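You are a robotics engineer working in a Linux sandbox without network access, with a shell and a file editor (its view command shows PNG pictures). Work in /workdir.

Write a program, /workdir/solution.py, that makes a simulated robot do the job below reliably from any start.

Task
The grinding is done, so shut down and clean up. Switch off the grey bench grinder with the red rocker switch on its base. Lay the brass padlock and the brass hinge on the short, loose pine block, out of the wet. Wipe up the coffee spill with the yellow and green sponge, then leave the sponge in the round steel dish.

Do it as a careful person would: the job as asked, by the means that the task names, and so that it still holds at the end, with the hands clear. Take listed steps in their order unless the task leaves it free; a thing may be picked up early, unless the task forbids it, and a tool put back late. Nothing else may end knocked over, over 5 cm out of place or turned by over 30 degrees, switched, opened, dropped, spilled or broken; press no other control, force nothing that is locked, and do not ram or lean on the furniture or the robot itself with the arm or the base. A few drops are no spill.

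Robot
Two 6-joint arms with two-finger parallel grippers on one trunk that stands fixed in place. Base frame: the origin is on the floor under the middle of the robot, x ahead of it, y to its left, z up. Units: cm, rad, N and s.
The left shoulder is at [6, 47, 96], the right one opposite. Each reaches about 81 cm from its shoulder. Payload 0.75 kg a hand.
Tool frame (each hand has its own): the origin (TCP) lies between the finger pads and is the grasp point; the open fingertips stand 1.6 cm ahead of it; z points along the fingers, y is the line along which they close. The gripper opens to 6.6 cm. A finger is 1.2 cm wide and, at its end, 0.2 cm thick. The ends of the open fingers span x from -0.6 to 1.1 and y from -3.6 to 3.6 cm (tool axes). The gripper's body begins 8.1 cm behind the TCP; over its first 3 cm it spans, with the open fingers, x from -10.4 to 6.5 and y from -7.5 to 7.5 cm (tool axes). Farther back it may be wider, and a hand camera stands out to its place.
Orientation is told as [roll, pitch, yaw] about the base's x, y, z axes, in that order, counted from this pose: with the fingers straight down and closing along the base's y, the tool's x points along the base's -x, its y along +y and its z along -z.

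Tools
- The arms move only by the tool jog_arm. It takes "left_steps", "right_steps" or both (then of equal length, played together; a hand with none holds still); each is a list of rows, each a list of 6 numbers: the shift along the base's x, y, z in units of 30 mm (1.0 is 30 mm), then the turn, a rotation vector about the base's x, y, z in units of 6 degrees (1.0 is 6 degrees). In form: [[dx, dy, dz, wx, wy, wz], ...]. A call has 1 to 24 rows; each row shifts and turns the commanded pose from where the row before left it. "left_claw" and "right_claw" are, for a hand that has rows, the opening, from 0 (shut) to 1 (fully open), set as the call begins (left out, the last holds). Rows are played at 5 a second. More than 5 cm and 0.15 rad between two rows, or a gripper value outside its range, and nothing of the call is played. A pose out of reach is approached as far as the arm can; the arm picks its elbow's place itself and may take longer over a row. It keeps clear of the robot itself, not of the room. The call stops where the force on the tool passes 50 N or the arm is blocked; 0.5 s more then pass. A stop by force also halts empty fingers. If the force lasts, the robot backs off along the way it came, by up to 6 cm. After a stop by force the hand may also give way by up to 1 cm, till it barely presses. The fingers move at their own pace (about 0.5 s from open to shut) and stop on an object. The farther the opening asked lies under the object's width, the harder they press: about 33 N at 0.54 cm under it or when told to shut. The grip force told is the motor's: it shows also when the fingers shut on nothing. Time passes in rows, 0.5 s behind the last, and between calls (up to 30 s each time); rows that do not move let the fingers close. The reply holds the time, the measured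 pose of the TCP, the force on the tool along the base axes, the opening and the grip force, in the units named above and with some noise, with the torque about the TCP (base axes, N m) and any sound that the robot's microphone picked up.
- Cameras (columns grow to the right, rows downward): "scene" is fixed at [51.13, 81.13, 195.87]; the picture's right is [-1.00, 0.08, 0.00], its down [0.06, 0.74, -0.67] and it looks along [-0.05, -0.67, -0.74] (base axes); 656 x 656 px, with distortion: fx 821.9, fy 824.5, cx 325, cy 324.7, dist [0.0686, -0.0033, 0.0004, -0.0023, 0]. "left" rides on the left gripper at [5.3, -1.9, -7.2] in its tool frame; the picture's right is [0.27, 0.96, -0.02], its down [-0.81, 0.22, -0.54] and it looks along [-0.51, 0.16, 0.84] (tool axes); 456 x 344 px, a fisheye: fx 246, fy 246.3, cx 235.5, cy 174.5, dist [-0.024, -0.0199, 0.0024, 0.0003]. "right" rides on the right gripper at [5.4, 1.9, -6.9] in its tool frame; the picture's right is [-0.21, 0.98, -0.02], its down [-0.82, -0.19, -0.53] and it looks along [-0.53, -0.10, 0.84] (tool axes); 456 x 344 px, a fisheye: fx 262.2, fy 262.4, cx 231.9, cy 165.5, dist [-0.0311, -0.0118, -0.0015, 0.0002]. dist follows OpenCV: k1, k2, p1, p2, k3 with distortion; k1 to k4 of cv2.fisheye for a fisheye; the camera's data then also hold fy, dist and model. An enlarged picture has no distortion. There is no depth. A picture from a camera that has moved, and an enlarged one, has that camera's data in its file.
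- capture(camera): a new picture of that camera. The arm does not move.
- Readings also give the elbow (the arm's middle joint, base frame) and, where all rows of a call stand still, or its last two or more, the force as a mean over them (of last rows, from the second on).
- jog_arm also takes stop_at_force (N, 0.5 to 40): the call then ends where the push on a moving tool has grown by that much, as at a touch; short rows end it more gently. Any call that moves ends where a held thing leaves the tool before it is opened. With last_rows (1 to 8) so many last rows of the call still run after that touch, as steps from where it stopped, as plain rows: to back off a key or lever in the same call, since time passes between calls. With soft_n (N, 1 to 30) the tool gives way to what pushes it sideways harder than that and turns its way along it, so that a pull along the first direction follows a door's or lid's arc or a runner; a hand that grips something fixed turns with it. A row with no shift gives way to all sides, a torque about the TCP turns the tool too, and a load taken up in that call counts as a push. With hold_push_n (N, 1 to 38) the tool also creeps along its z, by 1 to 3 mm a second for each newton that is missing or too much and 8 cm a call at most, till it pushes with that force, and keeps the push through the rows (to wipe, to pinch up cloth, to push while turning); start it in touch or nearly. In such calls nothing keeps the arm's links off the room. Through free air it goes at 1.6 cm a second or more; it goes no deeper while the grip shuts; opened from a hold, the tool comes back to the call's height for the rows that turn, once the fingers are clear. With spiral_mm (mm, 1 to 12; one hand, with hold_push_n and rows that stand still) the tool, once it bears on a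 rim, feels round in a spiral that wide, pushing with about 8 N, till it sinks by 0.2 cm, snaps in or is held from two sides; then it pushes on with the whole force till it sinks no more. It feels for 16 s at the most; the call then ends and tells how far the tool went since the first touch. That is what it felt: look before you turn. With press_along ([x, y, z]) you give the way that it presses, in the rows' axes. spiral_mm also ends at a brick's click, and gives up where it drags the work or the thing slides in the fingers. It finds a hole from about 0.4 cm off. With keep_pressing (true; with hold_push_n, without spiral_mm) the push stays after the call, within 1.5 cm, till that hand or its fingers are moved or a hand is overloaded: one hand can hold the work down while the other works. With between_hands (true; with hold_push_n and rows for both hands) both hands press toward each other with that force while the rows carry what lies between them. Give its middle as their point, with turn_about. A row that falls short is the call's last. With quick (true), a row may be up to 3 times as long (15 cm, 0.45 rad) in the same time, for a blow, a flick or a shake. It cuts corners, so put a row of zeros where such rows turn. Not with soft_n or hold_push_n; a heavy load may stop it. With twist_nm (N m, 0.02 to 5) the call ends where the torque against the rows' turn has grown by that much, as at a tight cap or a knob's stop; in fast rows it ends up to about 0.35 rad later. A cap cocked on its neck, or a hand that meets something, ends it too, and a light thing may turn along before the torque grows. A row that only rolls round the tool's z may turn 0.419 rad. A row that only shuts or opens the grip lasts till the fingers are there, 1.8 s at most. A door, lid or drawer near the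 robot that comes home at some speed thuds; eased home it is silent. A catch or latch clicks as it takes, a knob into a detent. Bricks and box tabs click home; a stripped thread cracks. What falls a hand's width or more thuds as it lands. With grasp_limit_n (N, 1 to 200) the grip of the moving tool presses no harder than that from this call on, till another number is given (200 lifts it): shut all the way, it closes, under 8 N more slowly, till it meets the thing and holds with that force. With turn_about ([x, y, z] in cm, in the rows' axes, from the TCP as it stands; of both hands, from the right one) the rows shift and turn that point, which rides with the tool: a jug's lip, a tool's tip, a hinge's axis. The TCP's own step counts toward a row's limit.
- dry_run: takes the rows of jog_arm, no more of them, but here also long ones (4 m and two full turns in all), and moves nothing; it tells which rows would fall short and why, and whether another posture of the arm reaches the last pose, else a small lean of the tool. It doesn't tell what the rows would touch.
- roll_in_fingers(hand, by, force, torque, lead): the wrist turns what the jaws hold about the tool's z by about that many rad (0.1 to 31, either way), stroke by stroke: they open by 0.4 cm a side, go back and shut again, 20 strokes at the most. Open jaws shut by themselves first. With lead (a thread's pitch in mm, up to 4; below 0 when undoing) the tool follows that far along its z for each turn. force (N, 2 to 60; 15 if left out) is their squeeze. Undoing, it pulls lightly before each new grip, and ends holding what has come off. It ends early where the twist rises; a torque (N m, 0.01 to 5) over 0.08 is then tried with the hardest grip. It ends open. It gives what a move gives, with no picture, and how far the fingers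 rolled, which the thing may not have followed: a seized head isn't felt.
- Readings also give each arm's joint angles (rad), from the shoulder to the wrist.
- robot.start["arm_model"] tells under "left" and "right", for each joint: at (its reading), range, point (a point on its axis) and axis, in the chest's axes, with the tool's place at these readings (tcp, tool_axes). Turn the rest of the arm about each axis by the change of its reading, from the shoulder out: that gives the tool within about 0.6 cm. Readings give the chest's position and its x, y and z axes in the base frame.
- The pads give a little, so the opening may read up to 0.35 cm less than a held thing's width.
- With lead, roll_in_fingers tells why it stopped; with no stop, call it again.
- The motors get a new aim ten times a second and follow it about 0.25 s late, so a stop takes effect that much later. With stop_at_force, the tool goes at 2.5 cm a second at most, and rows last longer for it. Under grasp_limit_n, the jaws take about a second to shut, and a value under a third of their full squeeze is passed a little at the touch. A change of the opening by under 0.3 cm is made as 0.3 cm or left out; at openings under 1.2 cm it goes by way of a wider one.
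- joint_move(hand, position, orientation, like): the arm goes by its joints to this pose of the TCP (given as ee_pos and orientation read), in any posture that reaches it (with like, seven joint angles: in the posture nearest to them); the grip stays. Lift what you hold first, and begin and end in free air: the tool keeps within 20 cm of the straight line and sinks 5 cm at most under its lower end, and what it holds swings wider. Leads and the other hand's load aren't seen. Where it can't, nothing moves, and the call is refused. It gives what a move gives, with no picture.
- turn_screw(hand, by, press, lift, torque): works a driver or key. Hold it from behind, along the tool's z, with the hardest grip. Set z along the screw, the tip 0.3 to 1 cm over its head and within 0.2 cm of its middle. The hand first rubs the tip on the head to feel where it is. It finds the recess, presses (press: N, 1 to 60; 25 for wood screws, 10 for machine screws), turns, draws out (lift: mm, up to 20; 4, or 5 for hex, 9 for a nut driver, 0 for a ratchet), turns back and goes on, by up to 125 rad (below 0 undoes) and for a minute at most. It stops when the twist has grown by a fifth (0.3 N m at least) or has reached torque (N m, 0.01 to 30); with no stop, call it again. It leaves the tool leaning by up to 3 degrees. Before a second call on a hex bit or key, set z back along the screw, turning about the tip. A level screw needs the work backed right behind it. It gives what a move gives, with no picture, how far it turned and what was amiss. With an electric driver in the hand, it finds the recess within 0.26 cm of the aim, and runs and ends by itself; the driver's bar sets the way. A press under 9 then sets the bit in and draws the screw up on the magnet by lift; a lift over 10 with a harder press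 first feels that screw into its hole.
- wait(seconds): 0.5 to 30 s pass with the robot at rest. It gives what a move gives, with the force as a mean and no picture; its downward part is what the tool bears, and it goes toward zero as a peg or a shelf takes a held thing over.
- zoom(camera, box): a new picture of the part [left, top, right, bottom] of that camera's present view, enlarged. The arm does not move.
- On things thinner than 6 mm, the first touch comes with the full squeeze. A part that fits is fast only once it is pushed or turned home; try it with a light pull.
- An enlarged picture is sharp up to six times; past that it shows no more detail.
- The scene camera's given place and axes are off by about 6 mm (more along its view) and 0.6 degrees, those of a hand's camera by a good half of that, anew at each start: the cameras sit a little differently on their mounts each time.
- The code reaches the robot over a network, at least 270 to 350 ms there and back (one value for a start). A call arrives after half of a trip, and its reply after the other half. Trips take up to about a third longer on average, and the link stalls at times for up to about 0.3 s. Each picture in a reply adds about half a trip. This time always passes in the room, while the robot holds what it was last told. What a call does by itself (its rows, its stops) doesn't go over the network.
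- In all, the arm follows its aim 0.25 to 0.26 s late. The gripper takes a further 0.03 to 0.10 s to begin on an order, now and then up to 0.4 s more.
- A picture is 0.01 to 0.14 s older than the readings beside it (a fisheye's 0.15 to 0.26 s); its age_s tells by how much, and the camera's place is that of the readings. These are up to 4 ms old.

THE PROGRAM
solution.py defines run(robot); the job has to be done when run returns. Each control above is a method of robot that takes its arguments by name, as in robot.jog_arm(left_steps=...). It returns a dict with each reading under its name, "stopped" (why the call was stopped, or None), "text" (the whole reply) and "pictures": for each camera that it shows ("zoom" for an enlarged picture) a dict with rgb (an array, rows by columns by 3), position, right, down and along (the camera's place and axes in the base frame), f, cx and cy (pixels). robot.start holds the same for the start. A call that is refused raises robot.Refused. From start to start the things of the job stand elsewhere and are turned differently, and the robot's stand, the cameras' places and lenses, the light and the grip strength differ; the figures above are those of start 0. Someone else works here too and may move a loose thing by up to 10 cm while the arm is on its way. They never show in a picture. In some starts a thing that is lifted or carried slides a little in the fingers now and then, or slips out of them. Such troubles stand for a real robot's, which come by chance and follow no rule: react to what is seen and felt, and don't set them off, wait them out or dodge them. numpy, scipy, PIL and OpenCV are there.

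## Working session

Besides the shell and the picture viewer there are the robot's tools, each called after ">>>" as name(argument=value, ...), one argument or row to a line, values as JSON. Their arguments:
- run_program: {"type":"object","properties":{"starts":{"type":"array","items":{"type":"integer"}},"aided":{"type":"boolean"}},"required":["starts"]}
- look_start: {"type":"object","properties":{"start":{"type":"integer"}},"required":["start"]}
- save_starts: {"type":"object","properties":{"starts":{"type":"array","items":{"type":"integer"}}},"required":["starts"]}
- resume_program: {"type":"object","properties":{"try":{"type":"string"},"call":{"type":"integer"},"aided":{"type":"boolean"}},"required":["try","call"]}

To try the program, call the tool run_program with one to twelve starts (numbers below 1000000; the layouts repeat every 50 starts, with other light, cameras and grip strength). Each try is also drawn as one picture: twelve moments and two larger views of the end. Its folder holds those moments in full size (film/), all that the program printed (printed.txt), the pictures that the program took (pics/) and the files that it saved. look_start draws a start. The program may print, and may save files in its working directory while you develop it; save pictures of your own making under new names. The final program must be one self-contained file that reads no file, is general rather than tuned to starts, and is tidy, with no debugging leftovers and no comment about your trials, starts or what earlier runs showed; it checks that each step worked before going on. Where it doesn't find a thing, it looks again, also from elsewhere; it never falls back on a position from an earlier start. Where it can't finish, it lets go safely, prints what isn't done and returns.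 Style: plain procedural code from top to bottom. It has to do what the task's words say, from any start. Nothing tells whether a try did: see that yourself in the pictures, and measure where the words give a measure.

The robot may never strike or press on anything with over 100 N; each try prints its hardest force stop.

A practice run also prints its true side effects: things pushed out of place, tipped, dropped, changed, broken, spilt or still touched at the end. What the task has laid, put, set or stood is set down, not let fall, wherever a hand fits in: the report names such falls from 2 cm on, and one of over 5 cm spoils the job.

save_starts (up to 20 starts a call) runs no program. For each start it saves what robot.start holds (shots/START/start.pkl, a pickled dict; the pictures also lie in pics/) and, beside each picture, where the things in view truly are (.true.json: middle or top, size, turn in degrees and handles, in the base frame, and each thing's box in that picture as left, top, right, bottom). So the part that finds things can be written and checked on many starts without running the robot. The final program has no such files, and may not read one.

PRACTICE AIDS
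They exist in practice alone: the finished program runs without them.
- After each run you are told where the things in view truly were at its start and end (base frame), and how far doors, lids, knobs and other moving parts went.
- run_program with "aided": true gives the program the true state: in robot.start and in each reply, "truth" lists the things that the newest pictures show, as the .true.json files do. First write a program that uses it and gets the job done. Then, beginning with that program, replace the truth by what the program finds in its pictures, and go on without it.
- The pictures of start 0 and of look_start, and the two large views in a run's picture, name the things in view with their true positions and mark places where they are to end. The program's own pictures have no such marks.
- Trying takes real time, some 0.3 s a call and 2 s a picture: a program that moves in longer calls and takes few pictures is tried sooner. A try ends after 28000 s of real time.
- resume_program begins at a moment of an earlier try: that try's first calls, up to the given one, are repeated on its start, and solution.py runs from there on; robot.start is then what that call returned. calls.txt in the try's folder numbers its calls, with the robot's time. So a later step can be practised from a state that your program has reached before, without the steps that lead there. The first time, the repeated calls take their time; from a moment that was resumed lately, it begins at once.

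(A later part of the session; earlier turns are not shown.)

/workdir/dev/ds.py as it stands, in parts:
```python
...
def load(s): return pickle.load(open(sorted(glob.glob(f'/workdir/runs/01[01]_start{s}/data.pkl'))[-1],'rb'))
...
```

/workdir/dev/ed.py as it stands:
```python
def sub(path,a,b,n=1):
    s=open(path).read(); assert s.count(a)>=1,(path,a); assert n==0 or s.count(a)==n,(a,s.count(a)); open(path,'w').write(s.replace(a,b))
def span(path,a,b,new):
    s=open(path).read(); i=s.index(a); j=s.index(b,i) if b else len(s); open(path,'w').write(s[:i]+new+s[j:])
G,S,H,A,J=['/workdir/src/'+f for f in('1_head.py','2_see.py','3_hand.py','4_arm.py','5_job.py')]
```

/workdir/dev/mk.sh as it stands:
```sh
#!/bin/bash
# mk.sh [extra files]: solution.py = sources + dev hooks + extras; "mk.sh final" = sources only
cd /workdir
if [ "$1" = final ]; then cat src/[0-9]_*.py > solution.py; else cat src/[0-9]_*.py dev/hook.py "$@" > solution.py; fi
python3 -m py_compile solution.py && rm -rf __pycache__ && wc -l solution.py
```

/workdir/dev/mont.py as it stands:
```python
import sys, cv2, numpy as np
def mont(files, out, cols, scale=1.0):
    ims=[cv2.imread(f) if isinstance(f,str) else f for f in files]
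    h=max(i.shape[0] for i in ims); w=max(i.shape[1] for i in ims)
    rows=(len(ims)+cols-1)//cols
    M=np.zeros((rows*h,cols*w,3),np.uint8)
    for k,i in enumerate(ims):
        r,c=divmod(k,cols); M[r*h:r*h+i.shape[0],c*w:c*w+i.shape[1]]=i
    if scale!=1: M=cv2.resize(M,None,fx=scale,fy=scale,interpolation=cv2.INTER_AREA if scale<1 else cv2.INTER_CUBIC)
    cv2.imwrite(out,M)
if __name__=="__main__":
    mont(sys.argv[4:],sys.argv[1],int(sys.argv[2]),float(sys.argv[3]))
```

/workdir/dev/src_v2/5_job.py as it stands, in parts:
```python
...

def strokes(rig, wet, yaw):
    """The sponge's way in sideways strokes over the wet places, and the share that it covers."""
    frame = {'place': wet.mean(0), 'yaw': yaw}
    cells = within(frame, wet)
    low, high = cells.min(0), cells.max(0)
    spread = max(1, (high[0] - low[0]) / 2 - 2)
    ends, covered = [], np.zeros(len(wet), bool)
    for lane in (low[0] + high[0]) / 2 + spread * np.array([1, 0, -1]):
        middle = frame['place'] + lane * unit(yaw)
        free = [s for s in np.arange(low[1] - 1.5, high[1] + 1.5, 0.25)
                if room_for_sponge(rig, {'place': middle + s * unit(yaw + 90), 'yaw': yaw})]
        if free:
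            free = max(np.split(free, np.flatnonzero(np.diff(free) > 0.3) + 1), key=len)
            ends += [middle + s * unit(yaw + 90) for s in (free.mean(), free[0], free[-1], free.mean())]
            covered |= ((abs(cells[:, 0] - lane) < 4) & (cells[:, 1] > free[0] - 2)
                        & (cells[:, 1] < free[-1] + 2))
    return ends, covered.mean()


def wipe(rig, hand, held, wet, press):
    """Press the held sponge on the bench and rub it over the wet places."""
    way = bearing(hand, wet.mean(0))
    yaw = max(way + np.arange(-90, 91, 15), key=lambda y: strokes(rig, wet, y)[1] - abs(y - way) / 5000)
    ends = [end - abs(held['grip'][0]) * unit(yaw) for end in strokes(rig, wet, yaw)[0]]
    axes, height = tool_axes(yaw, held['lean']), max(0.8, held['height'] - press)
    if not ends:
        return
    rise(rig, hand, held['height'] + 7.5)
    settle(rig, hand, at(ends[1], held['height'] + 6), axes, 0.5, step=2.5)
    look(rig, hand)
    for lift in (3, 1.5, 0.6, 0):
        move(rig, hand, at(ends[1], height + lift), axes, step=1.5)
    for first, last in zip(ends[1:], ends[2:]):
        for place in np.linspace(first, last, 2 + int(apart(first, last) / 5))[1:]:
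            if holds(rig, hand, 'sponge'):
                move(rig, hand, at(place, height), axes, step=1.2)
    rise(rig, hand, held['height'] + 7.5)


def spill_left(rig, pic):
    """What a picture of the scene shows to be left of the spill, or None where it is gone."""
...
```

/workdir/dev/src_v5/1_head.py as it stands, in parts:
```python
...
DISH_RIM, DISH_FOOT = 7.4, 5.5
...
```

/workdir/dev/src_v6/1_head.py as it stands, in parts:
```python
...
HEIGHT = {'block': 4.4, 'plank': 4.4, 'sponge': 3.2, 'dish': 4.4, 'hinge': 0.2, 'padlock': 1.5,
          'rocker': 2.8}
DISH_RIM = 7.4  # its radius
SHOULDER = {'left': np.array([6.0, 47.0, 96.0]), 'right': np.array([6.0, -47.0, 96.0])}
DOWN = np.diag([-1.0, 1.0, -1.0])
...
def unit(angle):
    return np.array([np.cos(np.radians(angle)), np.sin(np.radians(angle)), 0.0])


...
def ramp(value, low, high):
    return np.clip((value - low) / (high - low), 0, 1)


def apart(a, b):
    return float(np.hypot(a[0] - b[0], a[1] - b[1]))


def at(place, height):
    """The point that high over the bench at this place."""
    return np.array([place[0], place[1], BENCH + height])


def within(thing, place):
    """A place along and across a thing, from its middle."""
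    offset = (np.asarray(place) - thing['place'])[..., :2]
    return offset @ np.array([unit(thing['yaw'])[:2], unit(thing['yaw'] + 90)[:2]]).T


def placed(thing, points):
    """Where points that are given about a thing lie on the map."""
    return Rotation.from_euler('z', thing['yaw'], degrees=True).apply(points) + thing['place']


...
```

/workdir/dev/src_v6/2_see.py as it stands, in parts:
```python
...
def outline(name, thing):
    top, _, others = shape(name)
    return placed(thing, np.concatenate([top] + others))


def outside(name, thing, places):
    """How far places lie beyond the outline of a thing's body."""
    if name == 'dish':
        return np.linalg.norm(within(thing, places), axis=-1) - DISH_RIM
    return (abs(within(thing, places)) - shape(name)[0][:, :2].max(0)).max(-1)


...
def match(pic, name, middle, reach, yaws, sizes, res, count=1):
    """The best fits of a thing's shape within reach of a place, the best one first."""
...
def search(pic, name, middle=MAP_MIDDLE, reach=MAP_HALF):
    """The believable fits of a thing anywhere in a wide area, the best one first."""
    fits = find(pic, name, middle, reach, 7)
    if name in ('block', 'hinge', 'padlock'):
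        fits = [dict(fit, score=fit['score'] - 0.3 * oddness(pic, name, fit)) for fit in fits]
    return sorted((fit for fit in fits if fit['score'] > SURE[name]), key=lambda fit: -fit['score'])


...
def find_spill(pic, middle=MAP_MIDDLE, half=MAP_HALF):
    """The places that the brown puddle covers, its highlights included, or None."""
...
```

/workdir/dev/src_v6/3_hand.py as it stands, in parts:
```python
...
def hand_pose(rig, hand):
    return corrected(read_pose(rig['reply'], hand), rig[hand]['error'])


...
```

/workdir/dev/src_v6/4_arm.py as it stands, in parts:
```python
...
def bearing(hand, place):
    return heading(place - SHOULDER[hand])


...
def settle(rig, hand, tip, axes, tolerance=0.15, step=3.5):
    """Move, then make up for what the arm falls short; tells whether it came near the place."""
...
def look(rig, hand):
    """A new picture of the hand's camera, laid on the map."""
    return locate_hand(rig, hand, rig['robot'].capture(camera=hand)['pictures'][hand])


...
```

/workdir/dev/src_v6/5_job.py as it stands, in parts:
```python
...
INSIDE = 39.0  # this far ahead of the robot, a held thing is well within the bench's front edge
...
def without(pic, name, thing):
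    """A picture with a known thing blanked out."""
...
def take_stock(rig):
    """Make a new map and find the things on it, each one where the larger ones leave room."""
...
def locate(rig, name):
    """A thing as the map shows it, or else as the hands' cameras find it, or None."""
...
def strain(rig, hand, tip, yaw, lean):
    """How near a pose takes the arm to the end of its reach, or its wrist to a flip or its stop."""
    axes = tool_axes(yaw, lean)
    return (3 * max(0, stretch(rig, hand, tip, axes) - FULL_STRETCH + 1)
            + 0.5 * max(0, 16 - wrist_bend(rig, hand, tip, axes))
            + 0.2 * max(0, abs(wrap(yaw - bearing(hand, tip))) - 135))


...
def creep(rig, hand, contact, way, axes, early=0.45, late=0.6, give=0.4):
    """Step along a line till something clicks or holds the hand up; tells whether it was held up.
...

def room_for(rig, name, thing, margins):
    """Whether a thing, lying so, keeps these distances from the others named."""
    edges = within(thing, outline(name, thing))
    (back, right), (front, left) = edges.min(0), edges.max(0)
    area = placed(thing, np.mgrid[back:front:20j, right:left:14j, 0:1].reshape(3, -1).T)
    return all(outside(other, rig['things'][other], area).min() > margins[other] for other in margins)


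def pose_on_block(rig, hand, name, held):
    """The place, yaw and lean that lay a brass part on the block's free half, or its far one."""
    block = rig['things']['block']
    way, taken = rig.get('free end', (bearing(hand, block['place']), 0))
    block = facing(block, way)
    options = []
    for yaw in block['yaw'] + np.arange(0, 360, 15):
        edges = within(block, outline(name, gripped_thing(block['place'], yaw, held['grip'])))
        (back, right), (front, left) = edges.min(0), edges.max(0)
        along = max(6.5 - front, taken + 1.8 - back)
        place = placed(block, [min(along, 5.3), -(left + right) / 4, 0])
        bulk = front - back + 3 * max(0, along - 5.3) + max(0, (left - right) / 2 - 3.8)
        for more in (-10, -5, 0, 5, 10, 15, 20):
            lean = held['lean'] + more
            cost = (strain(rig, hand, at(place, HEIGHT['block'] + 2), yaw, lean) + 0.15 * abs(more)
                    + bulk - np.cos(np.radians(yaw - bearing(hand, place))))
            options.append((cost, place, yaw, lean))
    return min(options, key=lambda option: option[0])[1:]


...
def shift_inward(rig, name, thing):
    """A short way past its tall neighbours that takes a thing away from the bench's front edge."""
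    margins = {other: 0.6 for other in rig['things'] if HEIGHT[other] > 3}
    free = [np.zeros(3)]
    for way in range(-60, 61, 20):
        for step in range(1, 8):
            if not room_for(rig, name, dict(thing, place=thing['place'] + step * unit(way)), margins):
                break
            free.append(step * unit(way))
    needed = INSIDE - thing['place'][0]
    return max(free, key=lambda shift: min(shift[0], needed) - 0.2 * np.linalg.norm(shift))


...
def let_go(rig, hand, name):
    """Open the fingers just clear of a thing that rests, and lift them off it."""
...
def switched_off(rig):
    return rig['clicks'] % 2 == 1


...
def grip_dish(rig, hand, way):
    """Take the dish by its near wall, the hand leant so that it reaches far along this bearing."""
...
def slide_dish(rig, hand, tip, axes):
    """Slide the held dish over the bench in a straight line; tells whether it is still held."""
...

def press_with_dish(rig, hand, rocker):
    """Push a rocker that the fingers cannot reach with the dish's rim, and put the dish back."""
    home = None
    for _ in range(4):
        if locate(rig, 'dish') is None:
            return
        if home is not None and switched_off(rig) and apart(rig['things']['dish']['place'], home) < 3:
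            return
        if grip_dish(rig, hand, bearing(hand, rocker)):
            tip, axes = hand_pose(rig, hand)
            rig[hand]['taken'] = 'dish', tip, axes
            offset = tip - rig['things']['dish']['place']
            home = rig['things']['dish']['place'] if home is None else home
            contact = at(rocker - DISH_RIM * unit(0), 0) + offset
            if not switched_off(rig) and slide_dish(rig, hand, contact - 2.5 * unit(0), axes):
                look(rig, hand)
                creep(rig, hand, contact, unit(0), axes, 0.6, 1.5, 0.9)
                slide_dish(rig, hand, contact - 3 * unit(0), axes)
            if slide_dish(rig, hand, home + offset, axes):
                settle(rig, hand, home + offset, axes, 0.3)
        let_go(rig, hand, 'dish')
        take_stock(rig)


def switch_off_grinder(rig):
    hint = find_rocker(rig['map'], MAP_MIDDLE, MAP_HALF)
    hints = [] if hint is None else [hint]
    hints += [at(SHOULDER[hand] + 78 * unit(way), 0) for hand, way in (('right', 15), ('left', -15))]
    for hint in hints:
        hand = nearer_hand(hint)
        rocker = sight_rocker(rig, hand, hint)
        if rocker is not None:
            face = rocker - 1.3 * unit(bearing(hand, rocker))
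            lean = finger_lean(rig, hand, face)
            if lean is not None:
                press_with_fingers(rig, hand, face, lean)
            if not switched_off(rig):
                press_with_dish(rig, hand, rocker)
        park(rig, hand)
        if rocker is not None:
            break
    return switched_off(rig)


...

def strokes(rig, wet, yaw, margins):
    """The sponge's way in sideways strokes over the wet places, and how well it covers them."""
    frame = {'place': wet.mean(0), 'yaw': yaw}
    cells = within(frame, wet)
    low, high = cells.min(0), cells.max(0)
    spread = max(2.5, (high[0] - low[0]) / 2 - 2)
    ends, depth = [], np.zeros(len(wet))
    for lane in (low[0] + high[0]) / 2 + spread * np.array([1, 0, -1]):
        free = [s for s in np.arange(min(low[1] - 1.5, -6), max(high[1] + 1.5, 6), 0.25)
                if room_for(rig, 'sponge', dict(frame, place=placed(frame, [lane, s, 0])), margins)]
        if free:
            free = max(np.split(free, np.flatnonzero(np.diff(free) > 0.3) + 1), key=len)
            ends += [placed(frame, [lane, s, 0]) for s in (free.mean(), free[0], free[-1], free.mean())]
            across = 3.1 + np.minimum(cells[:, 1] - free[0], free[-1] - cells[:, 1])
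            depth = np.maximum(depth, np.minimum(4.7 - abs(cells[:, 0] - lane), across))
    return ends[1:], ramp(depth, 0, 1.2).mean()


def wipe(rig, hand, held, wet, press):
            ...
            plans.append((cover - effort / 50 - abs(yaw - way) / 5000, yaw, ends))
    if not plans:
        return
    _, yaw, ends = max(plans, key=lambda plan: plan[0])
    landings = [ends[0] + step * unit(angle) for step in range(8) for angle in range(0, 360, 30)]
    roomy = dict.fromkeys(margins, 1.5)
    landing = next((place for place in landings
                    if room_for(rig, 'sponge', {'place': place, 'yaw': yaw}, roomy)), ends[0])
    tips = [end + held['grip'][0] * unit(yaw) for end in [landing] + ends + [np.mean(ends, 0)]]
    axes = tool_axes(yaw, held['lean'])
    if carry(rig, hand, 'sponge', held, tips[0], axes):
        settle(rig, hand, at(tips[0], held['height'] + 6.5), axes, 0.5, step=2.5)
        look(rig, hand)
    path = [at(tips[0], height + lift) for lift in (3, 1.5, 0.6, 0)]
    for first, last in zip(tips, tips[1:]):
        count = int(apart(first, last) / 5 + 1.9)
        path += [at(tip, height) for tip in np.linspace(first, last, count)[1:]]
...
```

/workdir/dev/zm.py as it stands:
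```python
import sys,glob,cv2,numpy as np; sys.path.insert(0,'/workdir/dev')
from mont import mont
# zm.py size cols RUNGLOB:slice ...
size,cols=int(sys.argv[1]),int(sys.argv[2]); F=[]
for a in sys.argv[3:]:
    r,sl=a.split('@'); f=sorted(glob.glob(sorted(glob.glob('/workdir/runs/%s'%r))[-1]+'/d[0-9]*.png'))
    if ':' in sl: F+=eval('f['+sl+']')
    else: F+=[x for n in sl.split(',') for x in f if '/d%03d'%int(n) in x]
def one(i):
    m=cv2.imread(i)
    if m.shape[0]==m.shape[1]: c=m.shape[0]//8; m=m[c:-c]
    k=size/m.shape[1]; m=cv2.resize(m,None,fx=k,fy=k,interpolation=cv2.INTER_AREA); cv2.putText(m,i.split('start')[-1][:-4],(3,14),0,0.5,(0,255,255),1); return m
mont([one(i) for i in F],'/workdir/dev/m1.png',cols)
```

View /workdir/dev/m1.png

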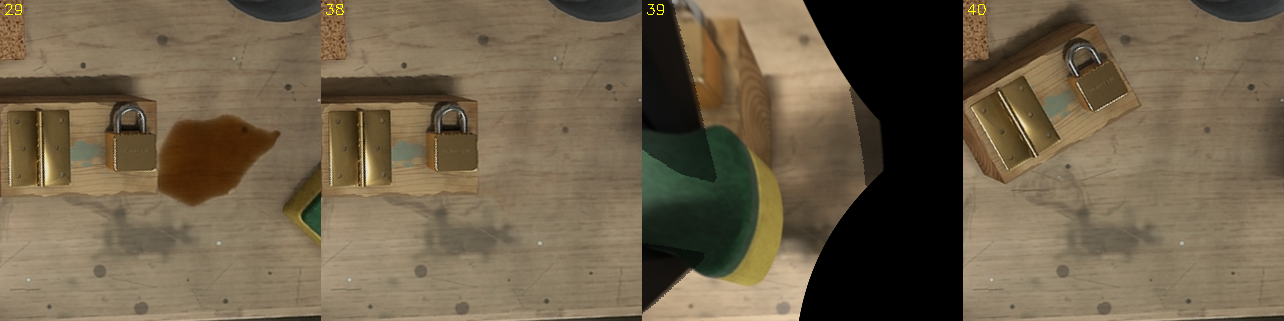

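```bash
cd /workdir && python3 - <<'EOF'
exec(open('dev/ed.py').read())
span(J,"def room_for(","def pose_on_block(",'''def room_for(rig, name, place, yaw, margin):
    """Whether a thing, lying so, keeps this distance from the things that stand tall."""
    thing = {'place': place, 'yaw': yaw}
    edges = within(thing, outline(name, thing))
    (back, right), (front, left) = edges.min(0), edges.max(0)
    area = placed(thing, np.mgrid[back:front:20j, right:left:14j, 0:1].reshape(3, -1).T)
    return all(outside(other, known, area).min() > margin
               for other, known in rig['things'].items() if HEIGHT[other] > 3)


def way_is_free(rig, name, first, last, yaw):
    places = np.linspace(first, last, 2 + int(2 * apart(first, last)))[1:]
    return all(room_for(rig, name, place, yaw, 0.6) for place in places)


''')
span(J,"    margins = {other: 0.6 for other","    needed = INSIDE",'''    place, shifts = thing['place'], [step * unit(way) for step in range(1, 8) for way in range(-60, 61, 20)]
    free = [shift for shift in shifts if way_is_free(rig, name, place, place + shift, thing['yaw'])]
''')
sub(J,"""    place, shifts = thing['place'], [step""","""    place = thing['place']
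    shifts = [step""")
sub(J,"""    needed = INSIDE - thing['place'][0]
    return max(free, key=lambda shift: min(shift[0], needed) - 0.2 * np.linalg.norm(shift))
""","""    return max([np.zeros(3)] + free,
               key=lambda shift: min(place[0] + shift[0], INSIDE) - 0.2 * np.linalg.norm(shift))
""")
span(J,"def strokes(","    tips = [end + held",'''def strokes(rig, wet, yaw):
    """The sponge's way in sideways strokes over the wet places, and how well it covers them.

    It keeps clear of the block and the dish, but a stroke may end against one where the wet does.
    """
    frame = {'place': wet.mean(0), 'yaw': yaw}
    cells = within(frame, wet)
    low, high = cells.min(0), cells.max(0)
    spread = max(2.5, (high[0] - low[0]) / 2 - 2)
    ends, depth = [], np.zeros(len(wet))
    for lane in (low[0] + high[0]) / 2 + spread * np.array([1, 0, -1]):
        free = [s for s in np.arange(min(low[1] - 1.5, -6), max(high[1] + 1.5, 6), 0.25)
                if room_for(rig, 'sponge', placed(frame, [lane, s, 0]), yaw, 0.8)]
        if not free:
            continue
        free = max(np.split(free, np.flatnonzero(np.diff(free) > 0.3) + 1), key=len)
        first = np.clip(low[1] + 1.6, free[0] - 1.6, free[0])
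        last = np.clip(high[1] - 1.6, free[-1], free[-1] + 1.6)
        entry = free.mean() if ends else free[0]
        stroke = [placed(frame, [lane, s, 0]) for s in (entry, first, last, free.mean())]
        if not ends or way_is_free(rig, 'sponge', ends[-1], stroke[0], yaw):
            ends += stroke
            across = 3.1 + np.minimum(cells[:, 1] - first, last - cells[:, 1])
            depth = np.maximum(depth, np.minimum(4.7 - abs(cells[:, 0] - lane), across))
    return ends, ramp(depth, 0, 1.2).mean()


def wipe(rig, hand, held, wet, press):
    """Press the held sponge on the bench and rub it over the wet places."""
    way, height = bearing(hand, wet.mean(0)), max(0.8, held['height'] - press)
    plans = []
    for yaw in way + np.arange(-90, 91, 10):
        ends, cover = strokes(rig, wet, yaw)
        if ends:
            effort = max(strain(rig, hand, at(end, height), yaw, held['lean']) for end in ends)
            plans.append((cover - effort / 50 - abs(yaw - way) / 5000, yaw, ends))
    if not plans:
        return
    _, yaw, ends = max(plans, key=lambda plan: plan[0])
    landings = [ends[0] + step * unit(angle) for step in range(8) for angle in range(0, 360, 30)]
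    landing = next((place for place in landings if room_for(rig, 'sponge', place, yaw, 1.5)
                    and way_is_free(rig, 'sponge', place, ends[0], yaw)), ends[0])
''')
EOF
dev/mk.sh
cat > dev/t53.py <<'EOF'
exec(open('/workdir/dev/ds.py').read())
import re
from multiprocessing import Pool
def one(R):
    L=open(R+'/log.txt').read().split('\n'); th=None
    for l in L:
        if l.startswith('SURVEY'): n=int(l.split()[1])
        if l.startswith('> take_stock'): th=l
        if 'spot sponge' in l: break
    else: return None
    things={}
    for name in('block','dish'):
        g=re.search(name[:3]+r'=\{pla=\[([^\]]*)\] yaw=(\S+)',th)
        if g: things[name]={'place':np.array(g[1].split(),float),'yaw':float(g[2]),'size':1}
    m=pickle.load(open(R+'/map%03d.pkl'%n,'rb')); rig={'things':things}
    for h in SHOULDER: rig[h]={'error':np.zeros(6)}
    b=m
    for k in things: b=without(b,k,things[k])
    wet=find_spill(b)
    if wet is None: return None
    try:
        p=pickle.load(open(R+'/d%03d.pkl'%(n+1),'rb'))
        for k in things: p=without(p,k,things[k])
        c=find_spill(p,wet.mean(0),12)
        if c is not None: wet=np.unique(np.rint(np.r_[wet,c]*4)/4,axis=0)
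    except OSError: pass
    hand='right' if wet.mean(0)[1]<10 else 'left'; out=[]
    near=outside('block',things['block'],wet)
    for w in (wet,wet[near<near.min()+.5]):
        way=bearing(hand,w.mean(0)); P=[]; t=time.time()
        for yaw in way+np.arange(-90,91,10):
            e,c=strokes(rig,w,yaw)
            if e: P.append((c-max(strain(rig,hand,at(x,1),yaw,20) for x in e)/50-abs(yaw-way)/5000,c,yaw,e))
        _,c,yaw,e=max(P,key=lambda p:p[0])
        pen=min(outside('block',things['block'],placed({'place':x,'yaw':yaw},np.mgrid[-4.7:4.7:20j,-3.1:3.1:14j,0:1].reshape(3,-1).T)).min() for x in e)
        out.append('cov %.3f yaw %+.0f n%d pen %.1f'%(c,yaw-way,len(e)//4,pen))
    return (near.min(),R[14:],'gap %.1f'%near.min(),*out,'%.1fs'%(time.time()-t))
Rs={int(R.split('start')[-1])%50:R for R in sorted(glob.glob('/workdir/runs/03[5-9]_start*')+glob.glob('/workdir/runs/04*_start*')) if glob.glob(R+'/log.txt')}
o=sorted(x for x in Pool(6).map(one,Rs.values()) if x)
print(len(o))
for x in o[:12]+[x for x in o[12:] if 'cov 1.000' not in x[3] and 'cov 0.99' not in x[3]]: print(*x[1:])
EOF
python3 dev/t53.py
```

```text
1625 solution.py
40
043_start34 gap 0.5 cov 0.999 yaw -10 n3 pen -0.4 cov 0.943 yaw -50 n3 pen -0.3 1.1s
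041_start100 gap 2.5 cov 1.000 yaw +0 n3 pen 0.8 cov 1.000 yaw +0 n3 pen 1.0 1.2s
044_start217 gap 2.6 cov 0.999 yaw +0 n3 pen -0.2 cov 0.998 yaw -10 n2 pen -0.3 1.8s
040_start27 gap 2.7 cov 1.000 yaw +0 n3 pen 0.9 cov 1.000 yaw +0 n3 pen 0.7 1.3s
043_start168 gap 2.8 cov 1.000 yaw +0 n3 pen -0.4 cov 1.000 yaw +0 n3 pen 0.2 2.1s
041_start37 gap 3.0 cov 1.000 yaw +0 n3 pen -0.2 cov 1.000 yaw +0 n2 pen -0.2 1.2s
037_start22 gap 3.9 cov 1.000 yaw +0 n3 pen 0.9 cov 1.000 yaw +0 n3 pen 0.8 1.5s
042_start115 gap 4.2 cov 1.000 yaw +0 n3 pen 0.8 cov 1.000 yaw +0 n3 pen 0.8 1.3s
044_start203 gap 4.2 cov 1.000 yaw +0 n3 pen 0.8 cov 1.000 yaw +0 n3 pen 1.0 2.2s
041_start36 gap 4.2 cov 1.000 yaw +0 n3 pen 0.9 cov 1.000 yaw +0 n3 pen 0.9 1.8s
042_start104 gap 4.3 cov 1.000 yaw +0 n3 pen -0.3 cov 1.000 yaw +0 n3 pen -0.2 2.0s
042_start125 gap 4.4 cov 1.000 yaw +0 n3 pen 0.8 cov 1.000 yaw +0 n3 pen 0.9 0.6s
```

```bash
cd /workdir && grep -E "find_rocker|^  creep|creep ended|^LOOK" runs/044_start208/log.txt | sed -E 's/ r[0-9.]+ ylS/ /; s/W[0-9.]+//; s/ +/ /g' | cut -c1-105 | awk '/clicks 1/{print; exit} {print}' | grep -vE "^LOOK (2|3|4|7|8|13|14) "; for d in runs/04[0-4]_*; do grep -q dish1 $d/printed.txt && grep -m1 -E "creep ended.*clicks 1" $d/log.txt | sed -E 's/.*ended \[ *//' | awk '{printf "%.1f ",$1}'; done; python3 dev/zm.py 330 4 '044_start208@9,10,15,16'
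```

```text
> find_rocker -> [ 76. -29.8 88.8]
> find_rocker -> [ 76.2 -29.9 88.8]
> find_rocker -> [ 76.9 -29.7 88.8]
LOOK 9 False err [-3.4 1.6 0.8] [-1.24 -0.38 0.46] t69 r [ 63.7 -35.07 2.36] [-31. 35.5 21.4] F [-15. -2.
 creep[2] t71 r [ 64.01 -35.13 2.4 ] [-31. 35.5 21.4] F [-17. -4. 6.] gap 0.27 33.1 
 creep[2] t72 r [ 64.49 -35.15 2.38] [-31.1 35.2 21.1] F [-14. -4. 8.] gap 0.27 33.0 
 creep[2] t73 r [ 64.83 -35.13 2.41] [-30.7 35.4 21.4] F [-15. -4. 10.] gap 0.27 33.6 
 creep[2] t74 r [ 65.13 -35.09 2.35] [-31.4 35.4 21.6] F [-16. -6. 9.] gap 0.27 33.4 
 creep[2] t76 r [ 65.45 -35. 2.37] [-30.6 35.5 21.1] F [-15. -5. 10.] gap 0.27 32.4 
 creep[2] t77 r [ 65.81 -35.03 2.37] [-30.7 35.5 21.3] F [-16. -4. 10.] gap 0.27 32.8 
 creep[2] t78 r [ 66.21 -35.05 2.37] [-30.7 35.5 21.4] F [-17. -3. 10.] gap 0.27 33.6 
 creep[2] t79 r [ 66.34 -35.07 2.33] [-30.8 35.4 21.2] F [-26. -5. 14.] gap 0.27 32.6 
 creep[2] t81 r [ 66.51 -35.05 2.33] [-30.6 35.5 20.8] F [-31. -6. 14.] gap 0.3 32.7 
> creep ended [0.35 0.05 0.12] clicks 0
LOOK 15 False err [-3.5 1.5 0.8] [-1.21 -0.38 0.46] t135 r [ 63.66 -34.91 2.4 ] [-31. 35.1 21.9] F [-16. 
 creep[2] t137 r [ 64.06 -35.11 2.41] [-31.3 35.1 21.8] F [-16. -6. 7.] gap 0.36 33.1 
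 creep[2] t138 r [ 64.36 -34.82 2.4 ] [-31. 35. 21.7] F [-14. -5. 7.] gap 0.36 32.8 
 creep[2] t139 r [ 64.66 -34.85 2.4 ] [-30.8 34.9 21.8] F [-14. -4. 9.] gap 0.36 33.1 
 creep[2] t140 r [ 65.03 -34.94 2.38] [-31.3 35.1 21.8] F [-18. -3. 7.] gap 0.36 33.2 
 creep[2] t142 r [ 65.35 -34.91 2.41] [-31.3 35.2 22.1] F [-17. -6. 9.] gap 0.36 32.9 
 creep[2] t143 r [ 65.75 -34.91 2.39] [-30.6 35. 21.7] F [-17. -3. 9.] gap 0.36 33.1 
 creep[2] t144 r [ 66.09 -34.93 2.4 ] [-31.6 34.9 22. ] F [-16. -4. 10.] gap 0.36 33.0 
 creep[2] t145 r [ 66.32 -34.87 2.36] [-30.5 35. 21.1] F [-18. -4. 13.] gap 0.36 33.1 
 creep[2] t146 r [ 66.57 -34.62 2.36] [-30.4 34.9 21.5] F [-25. -6. 15.] gap 0.36 33.9 
 creep[2] t148 r [ 66.7 -34.58 2.35] [-30.6 35.1 21.6] F [-29. -6. 15.] gap 0.42 32.9 
 creep[2] t149 r [ 66.98 -34.56 2.37] [-30.7 35.3 21.8] F [-31. -5. 15.] gap 0.45 33.2 
 creep[2] t150 r [ 67.22 -34.55 2.38] [-31. 34.8 22.2] F [-32. -2. 16.] gap 0.54 32.7 
 creep[2] t151 r [ 67.66 -34.92 2.43] [-31. 34.9 21.4] F [-29. -2. 17.] gap 0.6 33.1 ['heard: click']
> creep ended [ 1.51 -0. 0.18] clicks 1
-0.4 -0.7 0.2 1.3 0.3 -0.3 0.4 0.8 0.8 -0.8 -0.4 0.0 -0.2 -0.8 -0.4 -0.5 -0.2 -0.2 -0.6 -0.3 -0.1 0.4 0.3 -0.3 -0.3 -0.5 0.1 1.5 -0.1 0.6 -0.1 0.0 
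```

View /workdir/dev/m1.png

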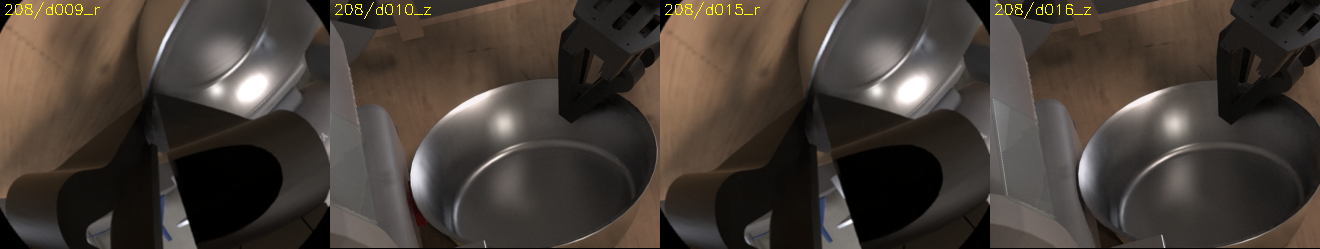

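```bash
cd /workdir && cat > dev/t54.py <<'EOF'
import glob,re,sys,numpy as np
# dish pushes: end offset, grip height, push height, force rise, gap
o=[]
for R in sorted(sum([glob.glob('/workdir/runs/%s_start*'%a) for a in sys.argv[1:]],[])):
    L=open(R+'/log.txt').read().split('\n'); C=[]
    for l in L:
        g=re.match(r'\s+(\w+)\[\d+\] t\d+ \w \[([^\]]*)\] r\S+ ylS \[([^\]]*)\] W\S+ F \[([^\]]*)\] gap (\S+)',l)
        if g:
            v=[np.array(g[k].split(),float) for k in(2,3,4)]+[float(g[5])]
            if g[1]=='grip_dish': G=v
            if g[1]=='creep': C.append(v)
        if l.startswith('> creep ended'):
            if C and C[-1][3]>.1:
                e=float(l.split('[')[1].split()[0])
                o.append((max(C[0][2][0]-c[2][0] for c in C),'%s end %.1f click%s gripz %.2f dz %.2f dF %.0f Fz %.0f gap %.2f>%.2f'%(R[14:],e,l[-1],G[0][2],C[-1][0][2]-G[0][2],max(C[0][2][0]-c[2][0] for c in C),C[1][2][2],G[3],C[-1][3])))
            C=[]
            if l.endswith('1'): break
o.sort(reverse=True)
for x in o[:9]+o[9::4]: print(x[1])
print(len(o),[int(x[0]) for x in o])
EOF
python3 dev/t54.py 037 '04[0-4]'; python3 - <<'EOF'
import json,glob
f=glob.glob('/workdir/shots/8/pics/*scene.true.json')[0]; T=json.load(open(f))
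T=T if isinstance(T,list) else T.get('things',T)
for t in (T if isinstance(T,list) else T.values()):
    if any(k in str(t.get('name','')) for k in('switch','dish')): print({k:v for k,v in t.items() if k not in('corners','box')})
EOF
```

```text
042_start102 end -0.2 click1 gripz 2.27 dz -0.05 dF 25 Fz 4 gap 0.27>0.29
043_start178 end -0.3 click1 gripz 2.17 dz -0.13 dF 18 Fz 4 gap 0.43>0.43
044_start216 end 0.6 click1 gripz 2.21 dz -0.06 dF 17 Fz 4 gap 0.25>0.25
044_start210 end -0.1 click1 gripz 2.12 dz -0.07 dF 16 Fz -1 gap 0.22>0.23
044_start208 end 1.5 click1 gripz 2.25 dz 0.18 dF 16 Fz 7 gap 0.36>0.60
042_start125 end -0.2 click1 gripz 2.34 dz -0.05 dF 16 Fz 2 gap 0.25>0.27
041_start100 end 0.8 click1 gripz 2.52 dz 0.18 dF 16 Fz 3 gap 0.45>0.59
044_start208 end 0.3 click0 gripz 2.21 dz 0.12 dF 14 Fz 8 gap 0.27>0.30
043_start163 end 0.3 click1 gripz 2.29 dz -0.12 dF 12 Fz 3 gap 0.24>0.24
043_start135 end -0.1 click1 gripz 2.40 dz -0.06 dF 12 Fz 3 gap 0.20>0.23
040_start26 end 0.2 click1 gripz 2.22 dz -0.05 dF 10 Fz 2 gap 0.36>0.35
041_start89 end 0.0 click1 gripz 2.26 dz -0.03 dF 9 Fz 5 gap 0.40>0.40
041_start101 end 0.8 click1 gripz 2.16 dz -0.05 dF 7 Fz 2 gap 0.24>0.24
042_start128 end -0.2 click1 gripz 2.19 dz -0.01 dF 6 Fz 5 gap 0.36>0.36
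040_start29 end 0.3 click1 gripz 2.24 dz 0.02 dF 5 Fz 2 gap 0.32>0.32
041_start34 end -0.4 click1 gripz 2.22 dz -0.02 dF 3 Fz 3 gap 0.40>0.40
037_start20 end -0.6 click1 gripz 2.54 dz -0.15 dF 2 Fz 3 gap 0.30>0.32
38 [25, 18, 17, 16, 16, 16, 16, 14, 12, 12, 12, 12, 10, 10, 10, 9, 9, 9, 8, 8, 8, 7, 7, 6, 6, 6, 5, 5, 5, 5, 5, 4, 4, 3, 3, 2, 2, 2]
{'name': 'bench grinder switch', 'centre': [77.8, -30.5, 88.0], 'handles': [[77.8, -30.5, 87.1]], 'moves': 'turns', 'axis': [-0.01, -1.0, 0.0], 'pivot': [77.9, -30.5, 88.0], 'now': 7.0, 'shut_open': [-7.0, 7.0]}
{'name': 'steel parts dish', 'centre': [67.8, -22.1, 87.5], 'size': [15.0, 14.6, 4.4], 'yaw': 44.0, 'tilt': 0, 'foot_top_z': [85.2, 89.7]}
```

```bash
cd /workdir && python3 - <<'EOF'
exec(open('dev/ed.py').read())
sub(G,"DISH_RIM = 7.4  # its radius\n","DISH_RIM, DISH_FOOT = 7.4, 5.5  # radii\n")
span(J,"def press_with_dish(","def switch_off_grinder(",'''def push_dish(rig, hand, rocker, offset, axes):
    """Ease the held dish against the rocker, tipped forward on its foot so that its rim stays low."""
    forward = unit(0)
    for aside, tilt in ((0, 4), (0, 0), (0.9, 4), (-0.9, 4)):
        turn = Rotation.from_euler('y', tilt, degrees=True).as_matrix()
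        foot = at(rocker + [DISH_FOOT - DISH_RIM, aside, 0], -tilt / 30)
        contact = foot + turn @ (offset - DISH_FOOT * forward)
        if switched_off(rig) or not slide_dish(rig, hand, contact - 2.5 * forward, turn @ axes):
            return
        look(rig, hand)
        creep(rig, hand, contact, forward, turn @ axes, 0.9, 1.5, 0.9)
        slide_dish(rig, hand, contact - 3 * forward, turn @ axes)


def press_with_dish(rig, hand, rocker):
    """Push a rocker that the fingers cannot reach with the dish's rim, and put the dish back."""
    home = None
    for _ in range(5):
        if locate(rig, 'dish') is None:
            return
        if home is not None and switched_off(rig) and apart(rig['things']['dish']['place'], home) < 3:
            return
        if grip_dish(rig, hand, bearing(hand, rocker)):
            tip, axes = hand_pose(rig, hand)
            rig[hand]['taken'] = 'dish', tip, axes
            offset = tip - rig['things']['dish']['place']
            home = rig['things']['dish']['place'] if home is None else home
            push_dish(rig, hand, rocker, offset, axes)
            if slide_dish(rig, hand, home + offset, axes):
                settle(rig, hand, home + offset, axes, 0.3)
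        let_go(rig, hand, 'dish')
        take_stock(rig)


''')
open('dev/x_switch.py','w').write('''
def do_job(rig,done):
    take_stock(rig); done['switch off the grinder']=switch_off_grinder(rig)
''')
EOF
dev/mk.sh dev/x_switch.py
```

```text
1638 solution.py
```

>>> run_program(
  starts=[208,100,102,216,178,210],
)

```text
start 208: the program ran to its end; ended at 112 s after 66 calls; force stops 0; side effects: sponge was laid on the spill, not wiped over it; picture: runs/045_start208/film.png
truly, at the start (base frame, cm): bench grinder switch middle [77.8, -30.5, 88.0], turned to 7.0 degrees (shut -7.0, open 7.0); padlock middle [34.4, 14.7, 85.9], turned -97.0 degrees; pine block middle [36.4, -1.2, 87.4], turned 23.0 degrees; hinge middle [27.7, 25.1, 85.6], turned 9.0 degrees; sponge middle [36.0, -30.7, 86.9]; steel parts dish middle [67.8, -22.1, 87.5], turned 44.0 degrees; sanding block middle [54.7, 6.7, 86.7], turned 9.0 degrees; bench charger plug middle [60.4, -3.6, 85.9], turned -88.0 degrees; thick screw middle [47.3, 31.6, 85.5], turned 12.0 degrees; bench battery charger middle [60.2, 17.8, 87.7], turned -83.0 degrees; thick screw middle [55.8, 25.6, 85.5], turned 20.0 degrees; driver chuck middle [63.8, 29.0, 104.2], turned to 0.0 degrees (shut 0.0, open 360.0); steel plate middle [33.5, 43.0, 85.6], turned -69.0 degrees
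truly, at the end (base frame, cm): bench grinder switch middle [77.8, -30.5, 88.0], turned to -7.0 degrees (shut -7.0, open 7.0); padlock middle [34.4, 14.7, 85.9], turned -97.0 degrees; pine block middle [36.4, -1.2, 87.4], turned 23.0 degrees; hinge middle [27.7, 25.1, 85.6], turned 9.0 degrees; sponge middle [36.0, -30.7, 86.9]; steel parts dish middle [60.1, -19.7, 87.5], turned 47.0 degrees; steel plate middle [33.5, 43.0, 85.6], turned -69.0 degrees
truly, parts that move: bench grinder switch turns from -7 (shut) to 7 (open) degrees: 7 at the start, -7 to 7 on the way, -7 at the end; driver chuck turns from 0 (shut) to 360 (open) degrees: 0 at the start, 0 to 0 on the way, 0 at the end; bench grinder wheels turns from 0 (shut) to 180 (open) degrees: 528971 at the start, 528971 to 1.75731e+06 on the way, 1.75731e+06 at the end
dish0 dish1 Not done: lay the padlock on the block, lay the hinge on the block, wipe up the spill, leave the sponge in the dish

start 100: the program ran to its end; ended at 97 s after 54 calls; force stops 0; side effects: sponge was laid on the spill, not wiped over it; picture: runs/045_start100/film.png
truly, at the start (base frame, cm): bench grinder switch middle [81.6, -23.5, 88.7], turned to 7.0 degrees (shut -7.0, open 7.0); padlock middle [46.0, 29.2, 86.7], turned 108.0 degrees; pine block middle [40.2, 6.2, 88.1], turned 54.0 degrees; hinge middle [30.1, 20.7, 86.3], turned -4.0 degrees; sponge middle [37.5, -34.4, 87.5]; steel parts dish middle [66.9, -10.1, 88.1], turned -73.0 degrees; measuring jug middle [66.8, -64.7, 97.2], turned -57.0 degrees; sanding block middle [58.1, 12.0, 87.4], turned 3.0 degrees; driver chuck middle [60.0, 34.7, 104.9], turned to 0.0 degrees (shut 0.0, open 360.0); thick screw middle [51.4, 36.4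, 86.3], turned 61.0 degrees; bench battery charger middle [61.3, 23.6, 88.4], turned -79.0 degrees; bench charger plug middle [63.3, 1.3, 86.6], turned -80.0 degrees; steel plate middle [36.5, 46.0, 86.3], turned -34.0 degrees
truly, at the end (base frame, cm): bench grinder switch middle [81.6, -23.5, 88.7], turned to -7.0 degrees (shut -7.0, open 7.0); padlock middle [46.0, 29.2, 86.7], turned 108.0 degrees; pine block middle [40.2, 6.2, 88.1], turned 54.0 degrees; hinge middle [30.1, 20.7, 86.3], turned -4.0 degrees; sponge middle [37.5, -34.4, 87.5]; steel parts dish middle [66.9, -10.1, 88.1], turned -72.0 degrees; steel plate middle [36.5, 46.0, 86.3], turned -34.0 degrees
truly, parts that move: bench grinder switch turns from -7 (shut) to 7 (open) degrees: 7 at the start, -7 to 7 on the way, -7 at the end; driver chuck turns from 0 (shut) to 360 (open) degrees: 0 at the start, 0 to 0 on the way, 0 at the end; bench grinder wheels turns from 0 (shut) to 180 (open) degrees: 668936 at the start, 668936 to 1.52226e+06 on the way, 1.52226e+06 at the end
dish1 Not done: lay the padlock on the block, lay the hinge on the block, wipe up the spill, leave the sponge in the dish

start 102: the program ran to its end; ended at 90 s after 52 calls; force stops 0; side effects: sponge was laid on the spill, not wiped over it; picture: runs/045_start102/film.png
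truly, at the start (base frame, cm): bench grinder switch middle [81.8, -27.3, 88.8], turned to 7.0 degrees (shut -7.0, open 7.0); padlock middle [45.3, 25.8, 86.8], turned -171.0 degrees; pine block middle [43.2, 12.1, 88.3], turned -86.0 degrees; hinge middle [33.8, 30.8, 86.4], turned -76.0 degrees; sponge middle [43.6, -39.8, 87.7]; steel parts dish middle [64.0, -22.7, 88.3], turned -30.0 degrees; sanding block middle [57.3, 7.6, 87.6], turned 4.0 degrees; driver chuck middle [60.1, 31.0, 105.1], turned to 0.0 degrees (shut 0.0, open 360.0); thick screw middle [46.9, 34.6, 86.4], turned -23.0 degrees; bench battery charger middle [60.2, 19.3, 88.6], turned -78.0 degrees; bench charger plug middle [61.0, -1.2, 86.8], turned -86.0 degrees; thick screw middle [56.0, 29.7, 86.4], turned 64.0 degrees
truly, at the end (base frame, cm): bench grinder switch middle [81.8, -27.3, 88.9], turned to -7.0 degrees (shut -7.0, open 7.0); padlock middle [45.3, 25.8, 86.8], turned -171.0 degrees; pine block middle [43.2, 12.1, 88.3], turned -86.0 degrees; hinge middle [33.8, 30.8, 86.4], turned -76.0 degrees; sponge middle [43.6, -39.8, 87.7]; steel parts dish middle [63.5, -22.5, 88.3], turned -29.0 degrees; steel plate middle [35.6, 46.7, 86.5], turned -58.0 degrees
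truly, parts that move: bench grinder switch turns from -7 (shut) to 7 (open) degrees: 7 at the start, -7 to 7 on the way, -7 at the end; driver chuck turns from 0 (shut) to 360 (open) degrees: 0 at the start, 0 to 0 on the way, 0 at the end; bench grinder wheels turns from 0 (shut) to 180 (open) degrees: 585064 at the start, 585064 to 1.40023e+06 on the way, 1.40023e+06 at the end
dish1 Not done: lay the padlock on the block, lay the hinge on the block, wipe up the spill, leave the sponge in the dish

start 216: the program ran to its end; ended at 84 s after 51 calls; force stops 0; side effects: sponge was laid on the spill, not wiped over it; picture: runs/045_start216/film.png
truly, at the start (base frame, cm): bench grinder switch middle [84.5, -29.7, 88.5], turned to 7.0 degrees (shut -7.0, open 7.0); padlock middle [36.7, 16.5, 86.4], turned -110.0 degrees; pine block middle [35.1, 3.0, 87.9], turned 129.0 degrees; hinge middle [40.6, 25.5, 86.1], turned 100.0 degrees; sponge middle [55.0, -45.1, 87.3]; steel parts dish middle [69.3, -22.8, 87.9], turned 163.0 degrees; sanding block middle [59.2, 4.6, 87.2], turned 5.0 degrees; steel plate middle [32.7, 36.1, 86.1], turned -78.0 degrees; bench charger plug middle [60.7, -0.1, 86.4], turned -81.0 degrees; thick screw middle [46.9, 32.6, 86.0], turned -98.0 degrees; bench battery charger middle [61.8, 16.4, 88.2], turned -77.0 degrees; thick screw middle [55.5, 27.7, 86.0], turned 29.0 degrees; thick screw middle [53.2, 32.8, 86.0], turned -10.0 degrees; driver chuck middle [59.4, 34.9, 104.7], turned to 0.0 degrees (shut 0.0, open 360.0)
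truly, at the end (base frame, cm): bench grinder switch middle [84.5, -29.7, 88.5], turned to -7.0 degrees (shut -7.0, open 7.0); padlock middle [36.7, 16.5, 86.4], turned -110.0 degrees; pine block middle [35.1, 3.0, 87.9], turned 129.0 degrees; hinge middle [40.6, 25.5, 86.1], turned 100.0 degrees; sponge middle [55.0, -45.1, 87.3]; steel parts dish middle [68.5, -22.2, 87.9], turned 173.0 degrees; steel plate middle [32.7, 36.1, 86.1], turned -78.0 degrees
truly, parts that move: bench grinder switch turns from -7 (shut) to 7 (open) degrees: 7 at the start, -7 to 7 on the way, -7 at the end; driver chuck turns from 0 (shut) to 360 (open) degrees: 0 at the start, 0 to 0 on the way, 0 at the end; bench grinder wheels turns from 0 (shut) to 180 (open) degrees: 548870 at the start, 548870 to 1.29756e+06 on the way, 1.29756e+06 at the end
dish1 Not done: lay the padlock on the block, lay the hinge on the block, wipe up the spill, leave the sponge in the dish

start 178: the program ran to its end; ended at 89 s after 49 calls; force stops 0; side effects: sponge was laid on the spill, not wiped over it; picture: runs/045_start178/film.png
truly, at the start (base frame, cm): bench grinder switch middle [81.8, 25.9, 89.7], turned to 7.0 degrees (shut -7.0, open 7.0); padlock middle [45.3, 75.7, 87.7], turned 128.0 degrees; pine block middle [32.2, 56.5, 89.1], turned -175.0 degrees; hinge middle [28.4, 65.7, 87.3], turned -82.0 degrees; sponge middle [43.2, 11.0, 88.6]; steel parts dish middle [58.4, 33.1, 89.2], turned -179.0 degrees
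truly, at the end (base frame, cm): bench grinder switch middle [81.8, 25.9, 89.8], turned to -7.0 degrees (shut -7.0, open 7.0); padlock middle [45.3, 75.7, 87.7], turned 128.0 degrees; pine block middle [32.2, 56.5, 89.1], turned -175.0 degrees; hinge middle [28.4, 65.7, 87.3], turned -82.0 degrees; sponge middle [43.2, 11.0, 88.6]; steel parts dish middle [58.5, 32.9, 89.2], turned 179.0 degrees
truly, parts that move: bench grinder switch turns from -7 (shut) to 7 (open) degrees: 7 at the start, -7 to 7 on the way, -7 at the end; bench grinder wheels turns from 0 (shut) to 180 (open) degrees: 553844 at the start, 553844 to 1.33235e+06 on the way, 1.33235e+06 at the end
dish1 Not done: lay the padlock on the block, lay the hinge on the block, wipe up the spill, leave the sponge in the dish

start 210: the program ran to its end; ended at 84 s after 49 calls; force stops 1, the hardest at 50 N; side effects: sponge was laid on the spill, not wiped over it; picture: runs/045_start210/film.png
truly, at the start (base frame, cm): bench grinder switch middle [83.2, -23.6, 89.0], turned to 7.0 degrees (shut -7.0, open 7.0); padlock middle [47.0, 23.8, 86.9], turned -136.0 degrees; pine block middle [38.5, 5.6, 88.4], turned -80.0 degrees; hinge middle [38.1, 22.3, 86.6], turned 4.0 degrees; sponge middle [61.1, -33.6, 87.8]; steel parts dish middle [64.9, -15.1, 88.4], turned -85.0 degrees; sanding block middle [56.6, 10.8, 87.7], turned 15.0 degrees; thick screw middle [50.4, 33.1, 86.5], turned 24.0 degrees; bench battery charger middle [61.2, 22.8, 88.7], turned -77.0 degrees; bench charger plug middle [64.6, 3.9, 86.9], turned -77.0 degrees; thick screw middle [55.3, 31.3, 86.5], turned 25.0 degrees; thick screw middle [45.9, 40.5, 86.5], turned -96.0 degrees; driver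 chuck middle [63.2, 39.9, 105.2], turned to 0.0 degrees (shut 0.0, open 360.0)
truly, at the end (base frame, cm): bench grinder switch middle [83.2, -23.6, 89.0], turned to -7.0 degrees (shut -7.0, open 7.0); padlock middle [47.0, 23.8, 86.9], turned -136.0 degrees; pine block middle [38.5, 5.6, 88.4], turned -80.0 degrees; hinge middle [38.1, 22.3, 86.6], turned 4.0 degrees; sponge middle [61.1, -33.6, 87.8]; steel parts dish middle [64.7, -14.6, 88.4], turned -80.0 degrees
truly, parts that move: bench grinder switch turns from -7 (shut) to 7 (open) degrees: 7 at the start, -7 to 7 on the way, -7 at the end; driver chuck turns from 0 (shut) to 360 (open) degrees: 0 at the start, 0 to 0 on the way, 0 at the end; bench grinder wheels turns from 0 (shut) to 180 (open) degrees: 562250 at the start, 562250 to 1.29941e+06 on the way, 1.29941e+06 at the end
dish1 STOP in creep t59 r [ 74.34 -29.26   2.38] r70.6 ylS [-29.5  31.5  19.4] W59.2 F [22.  8.  6.] gap 0.27 33.0 ['heard: click', 'stops so far: 1, the hardest at 50 N', 'stopped in row 2 (right hand): the force on the tool passed its limit at 50 N (the readings are from after the stop); the commanded pose is now the measured one']
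Not done: lay the padlock on the block, lay the hinge on the block, wipe up the spill, leave the sponge in the dish
```

```bash
cd /workdir && python3 dev/t54.py 045; dev/mk.sh
```

```text
045_start216 end 0.4 click1 gripz 2.17 dz 0.50 dF 18 Fz -2 gap 0.25>0.27
045_start100 end 0.9 click1 gripz 2.45 dz 0.49 dF 17 Fz -4 gap 0.45>0.67
045_start210 end -0.2 click1 gripz 2.15 dz 0.23 dF 14 Fz -2 gap 0.22>0.27
045_start208 end 1.7 click1 gripz 2.21 dz 0.65 dF 14 Fz -1 gap 0.27>0.57
045_start102 end 0.7 click1 gripz 2.26 dz 0.46 dF 14 Fz -2 gap 0.27>0.53
045_start178 end -0.9 click1 gripz 2.25 dz 0.44 dF 11 Fz -2 gap 0.43>0.43
6 [18, 17, 14, 14, 14, 11]
1635 solution.py
```

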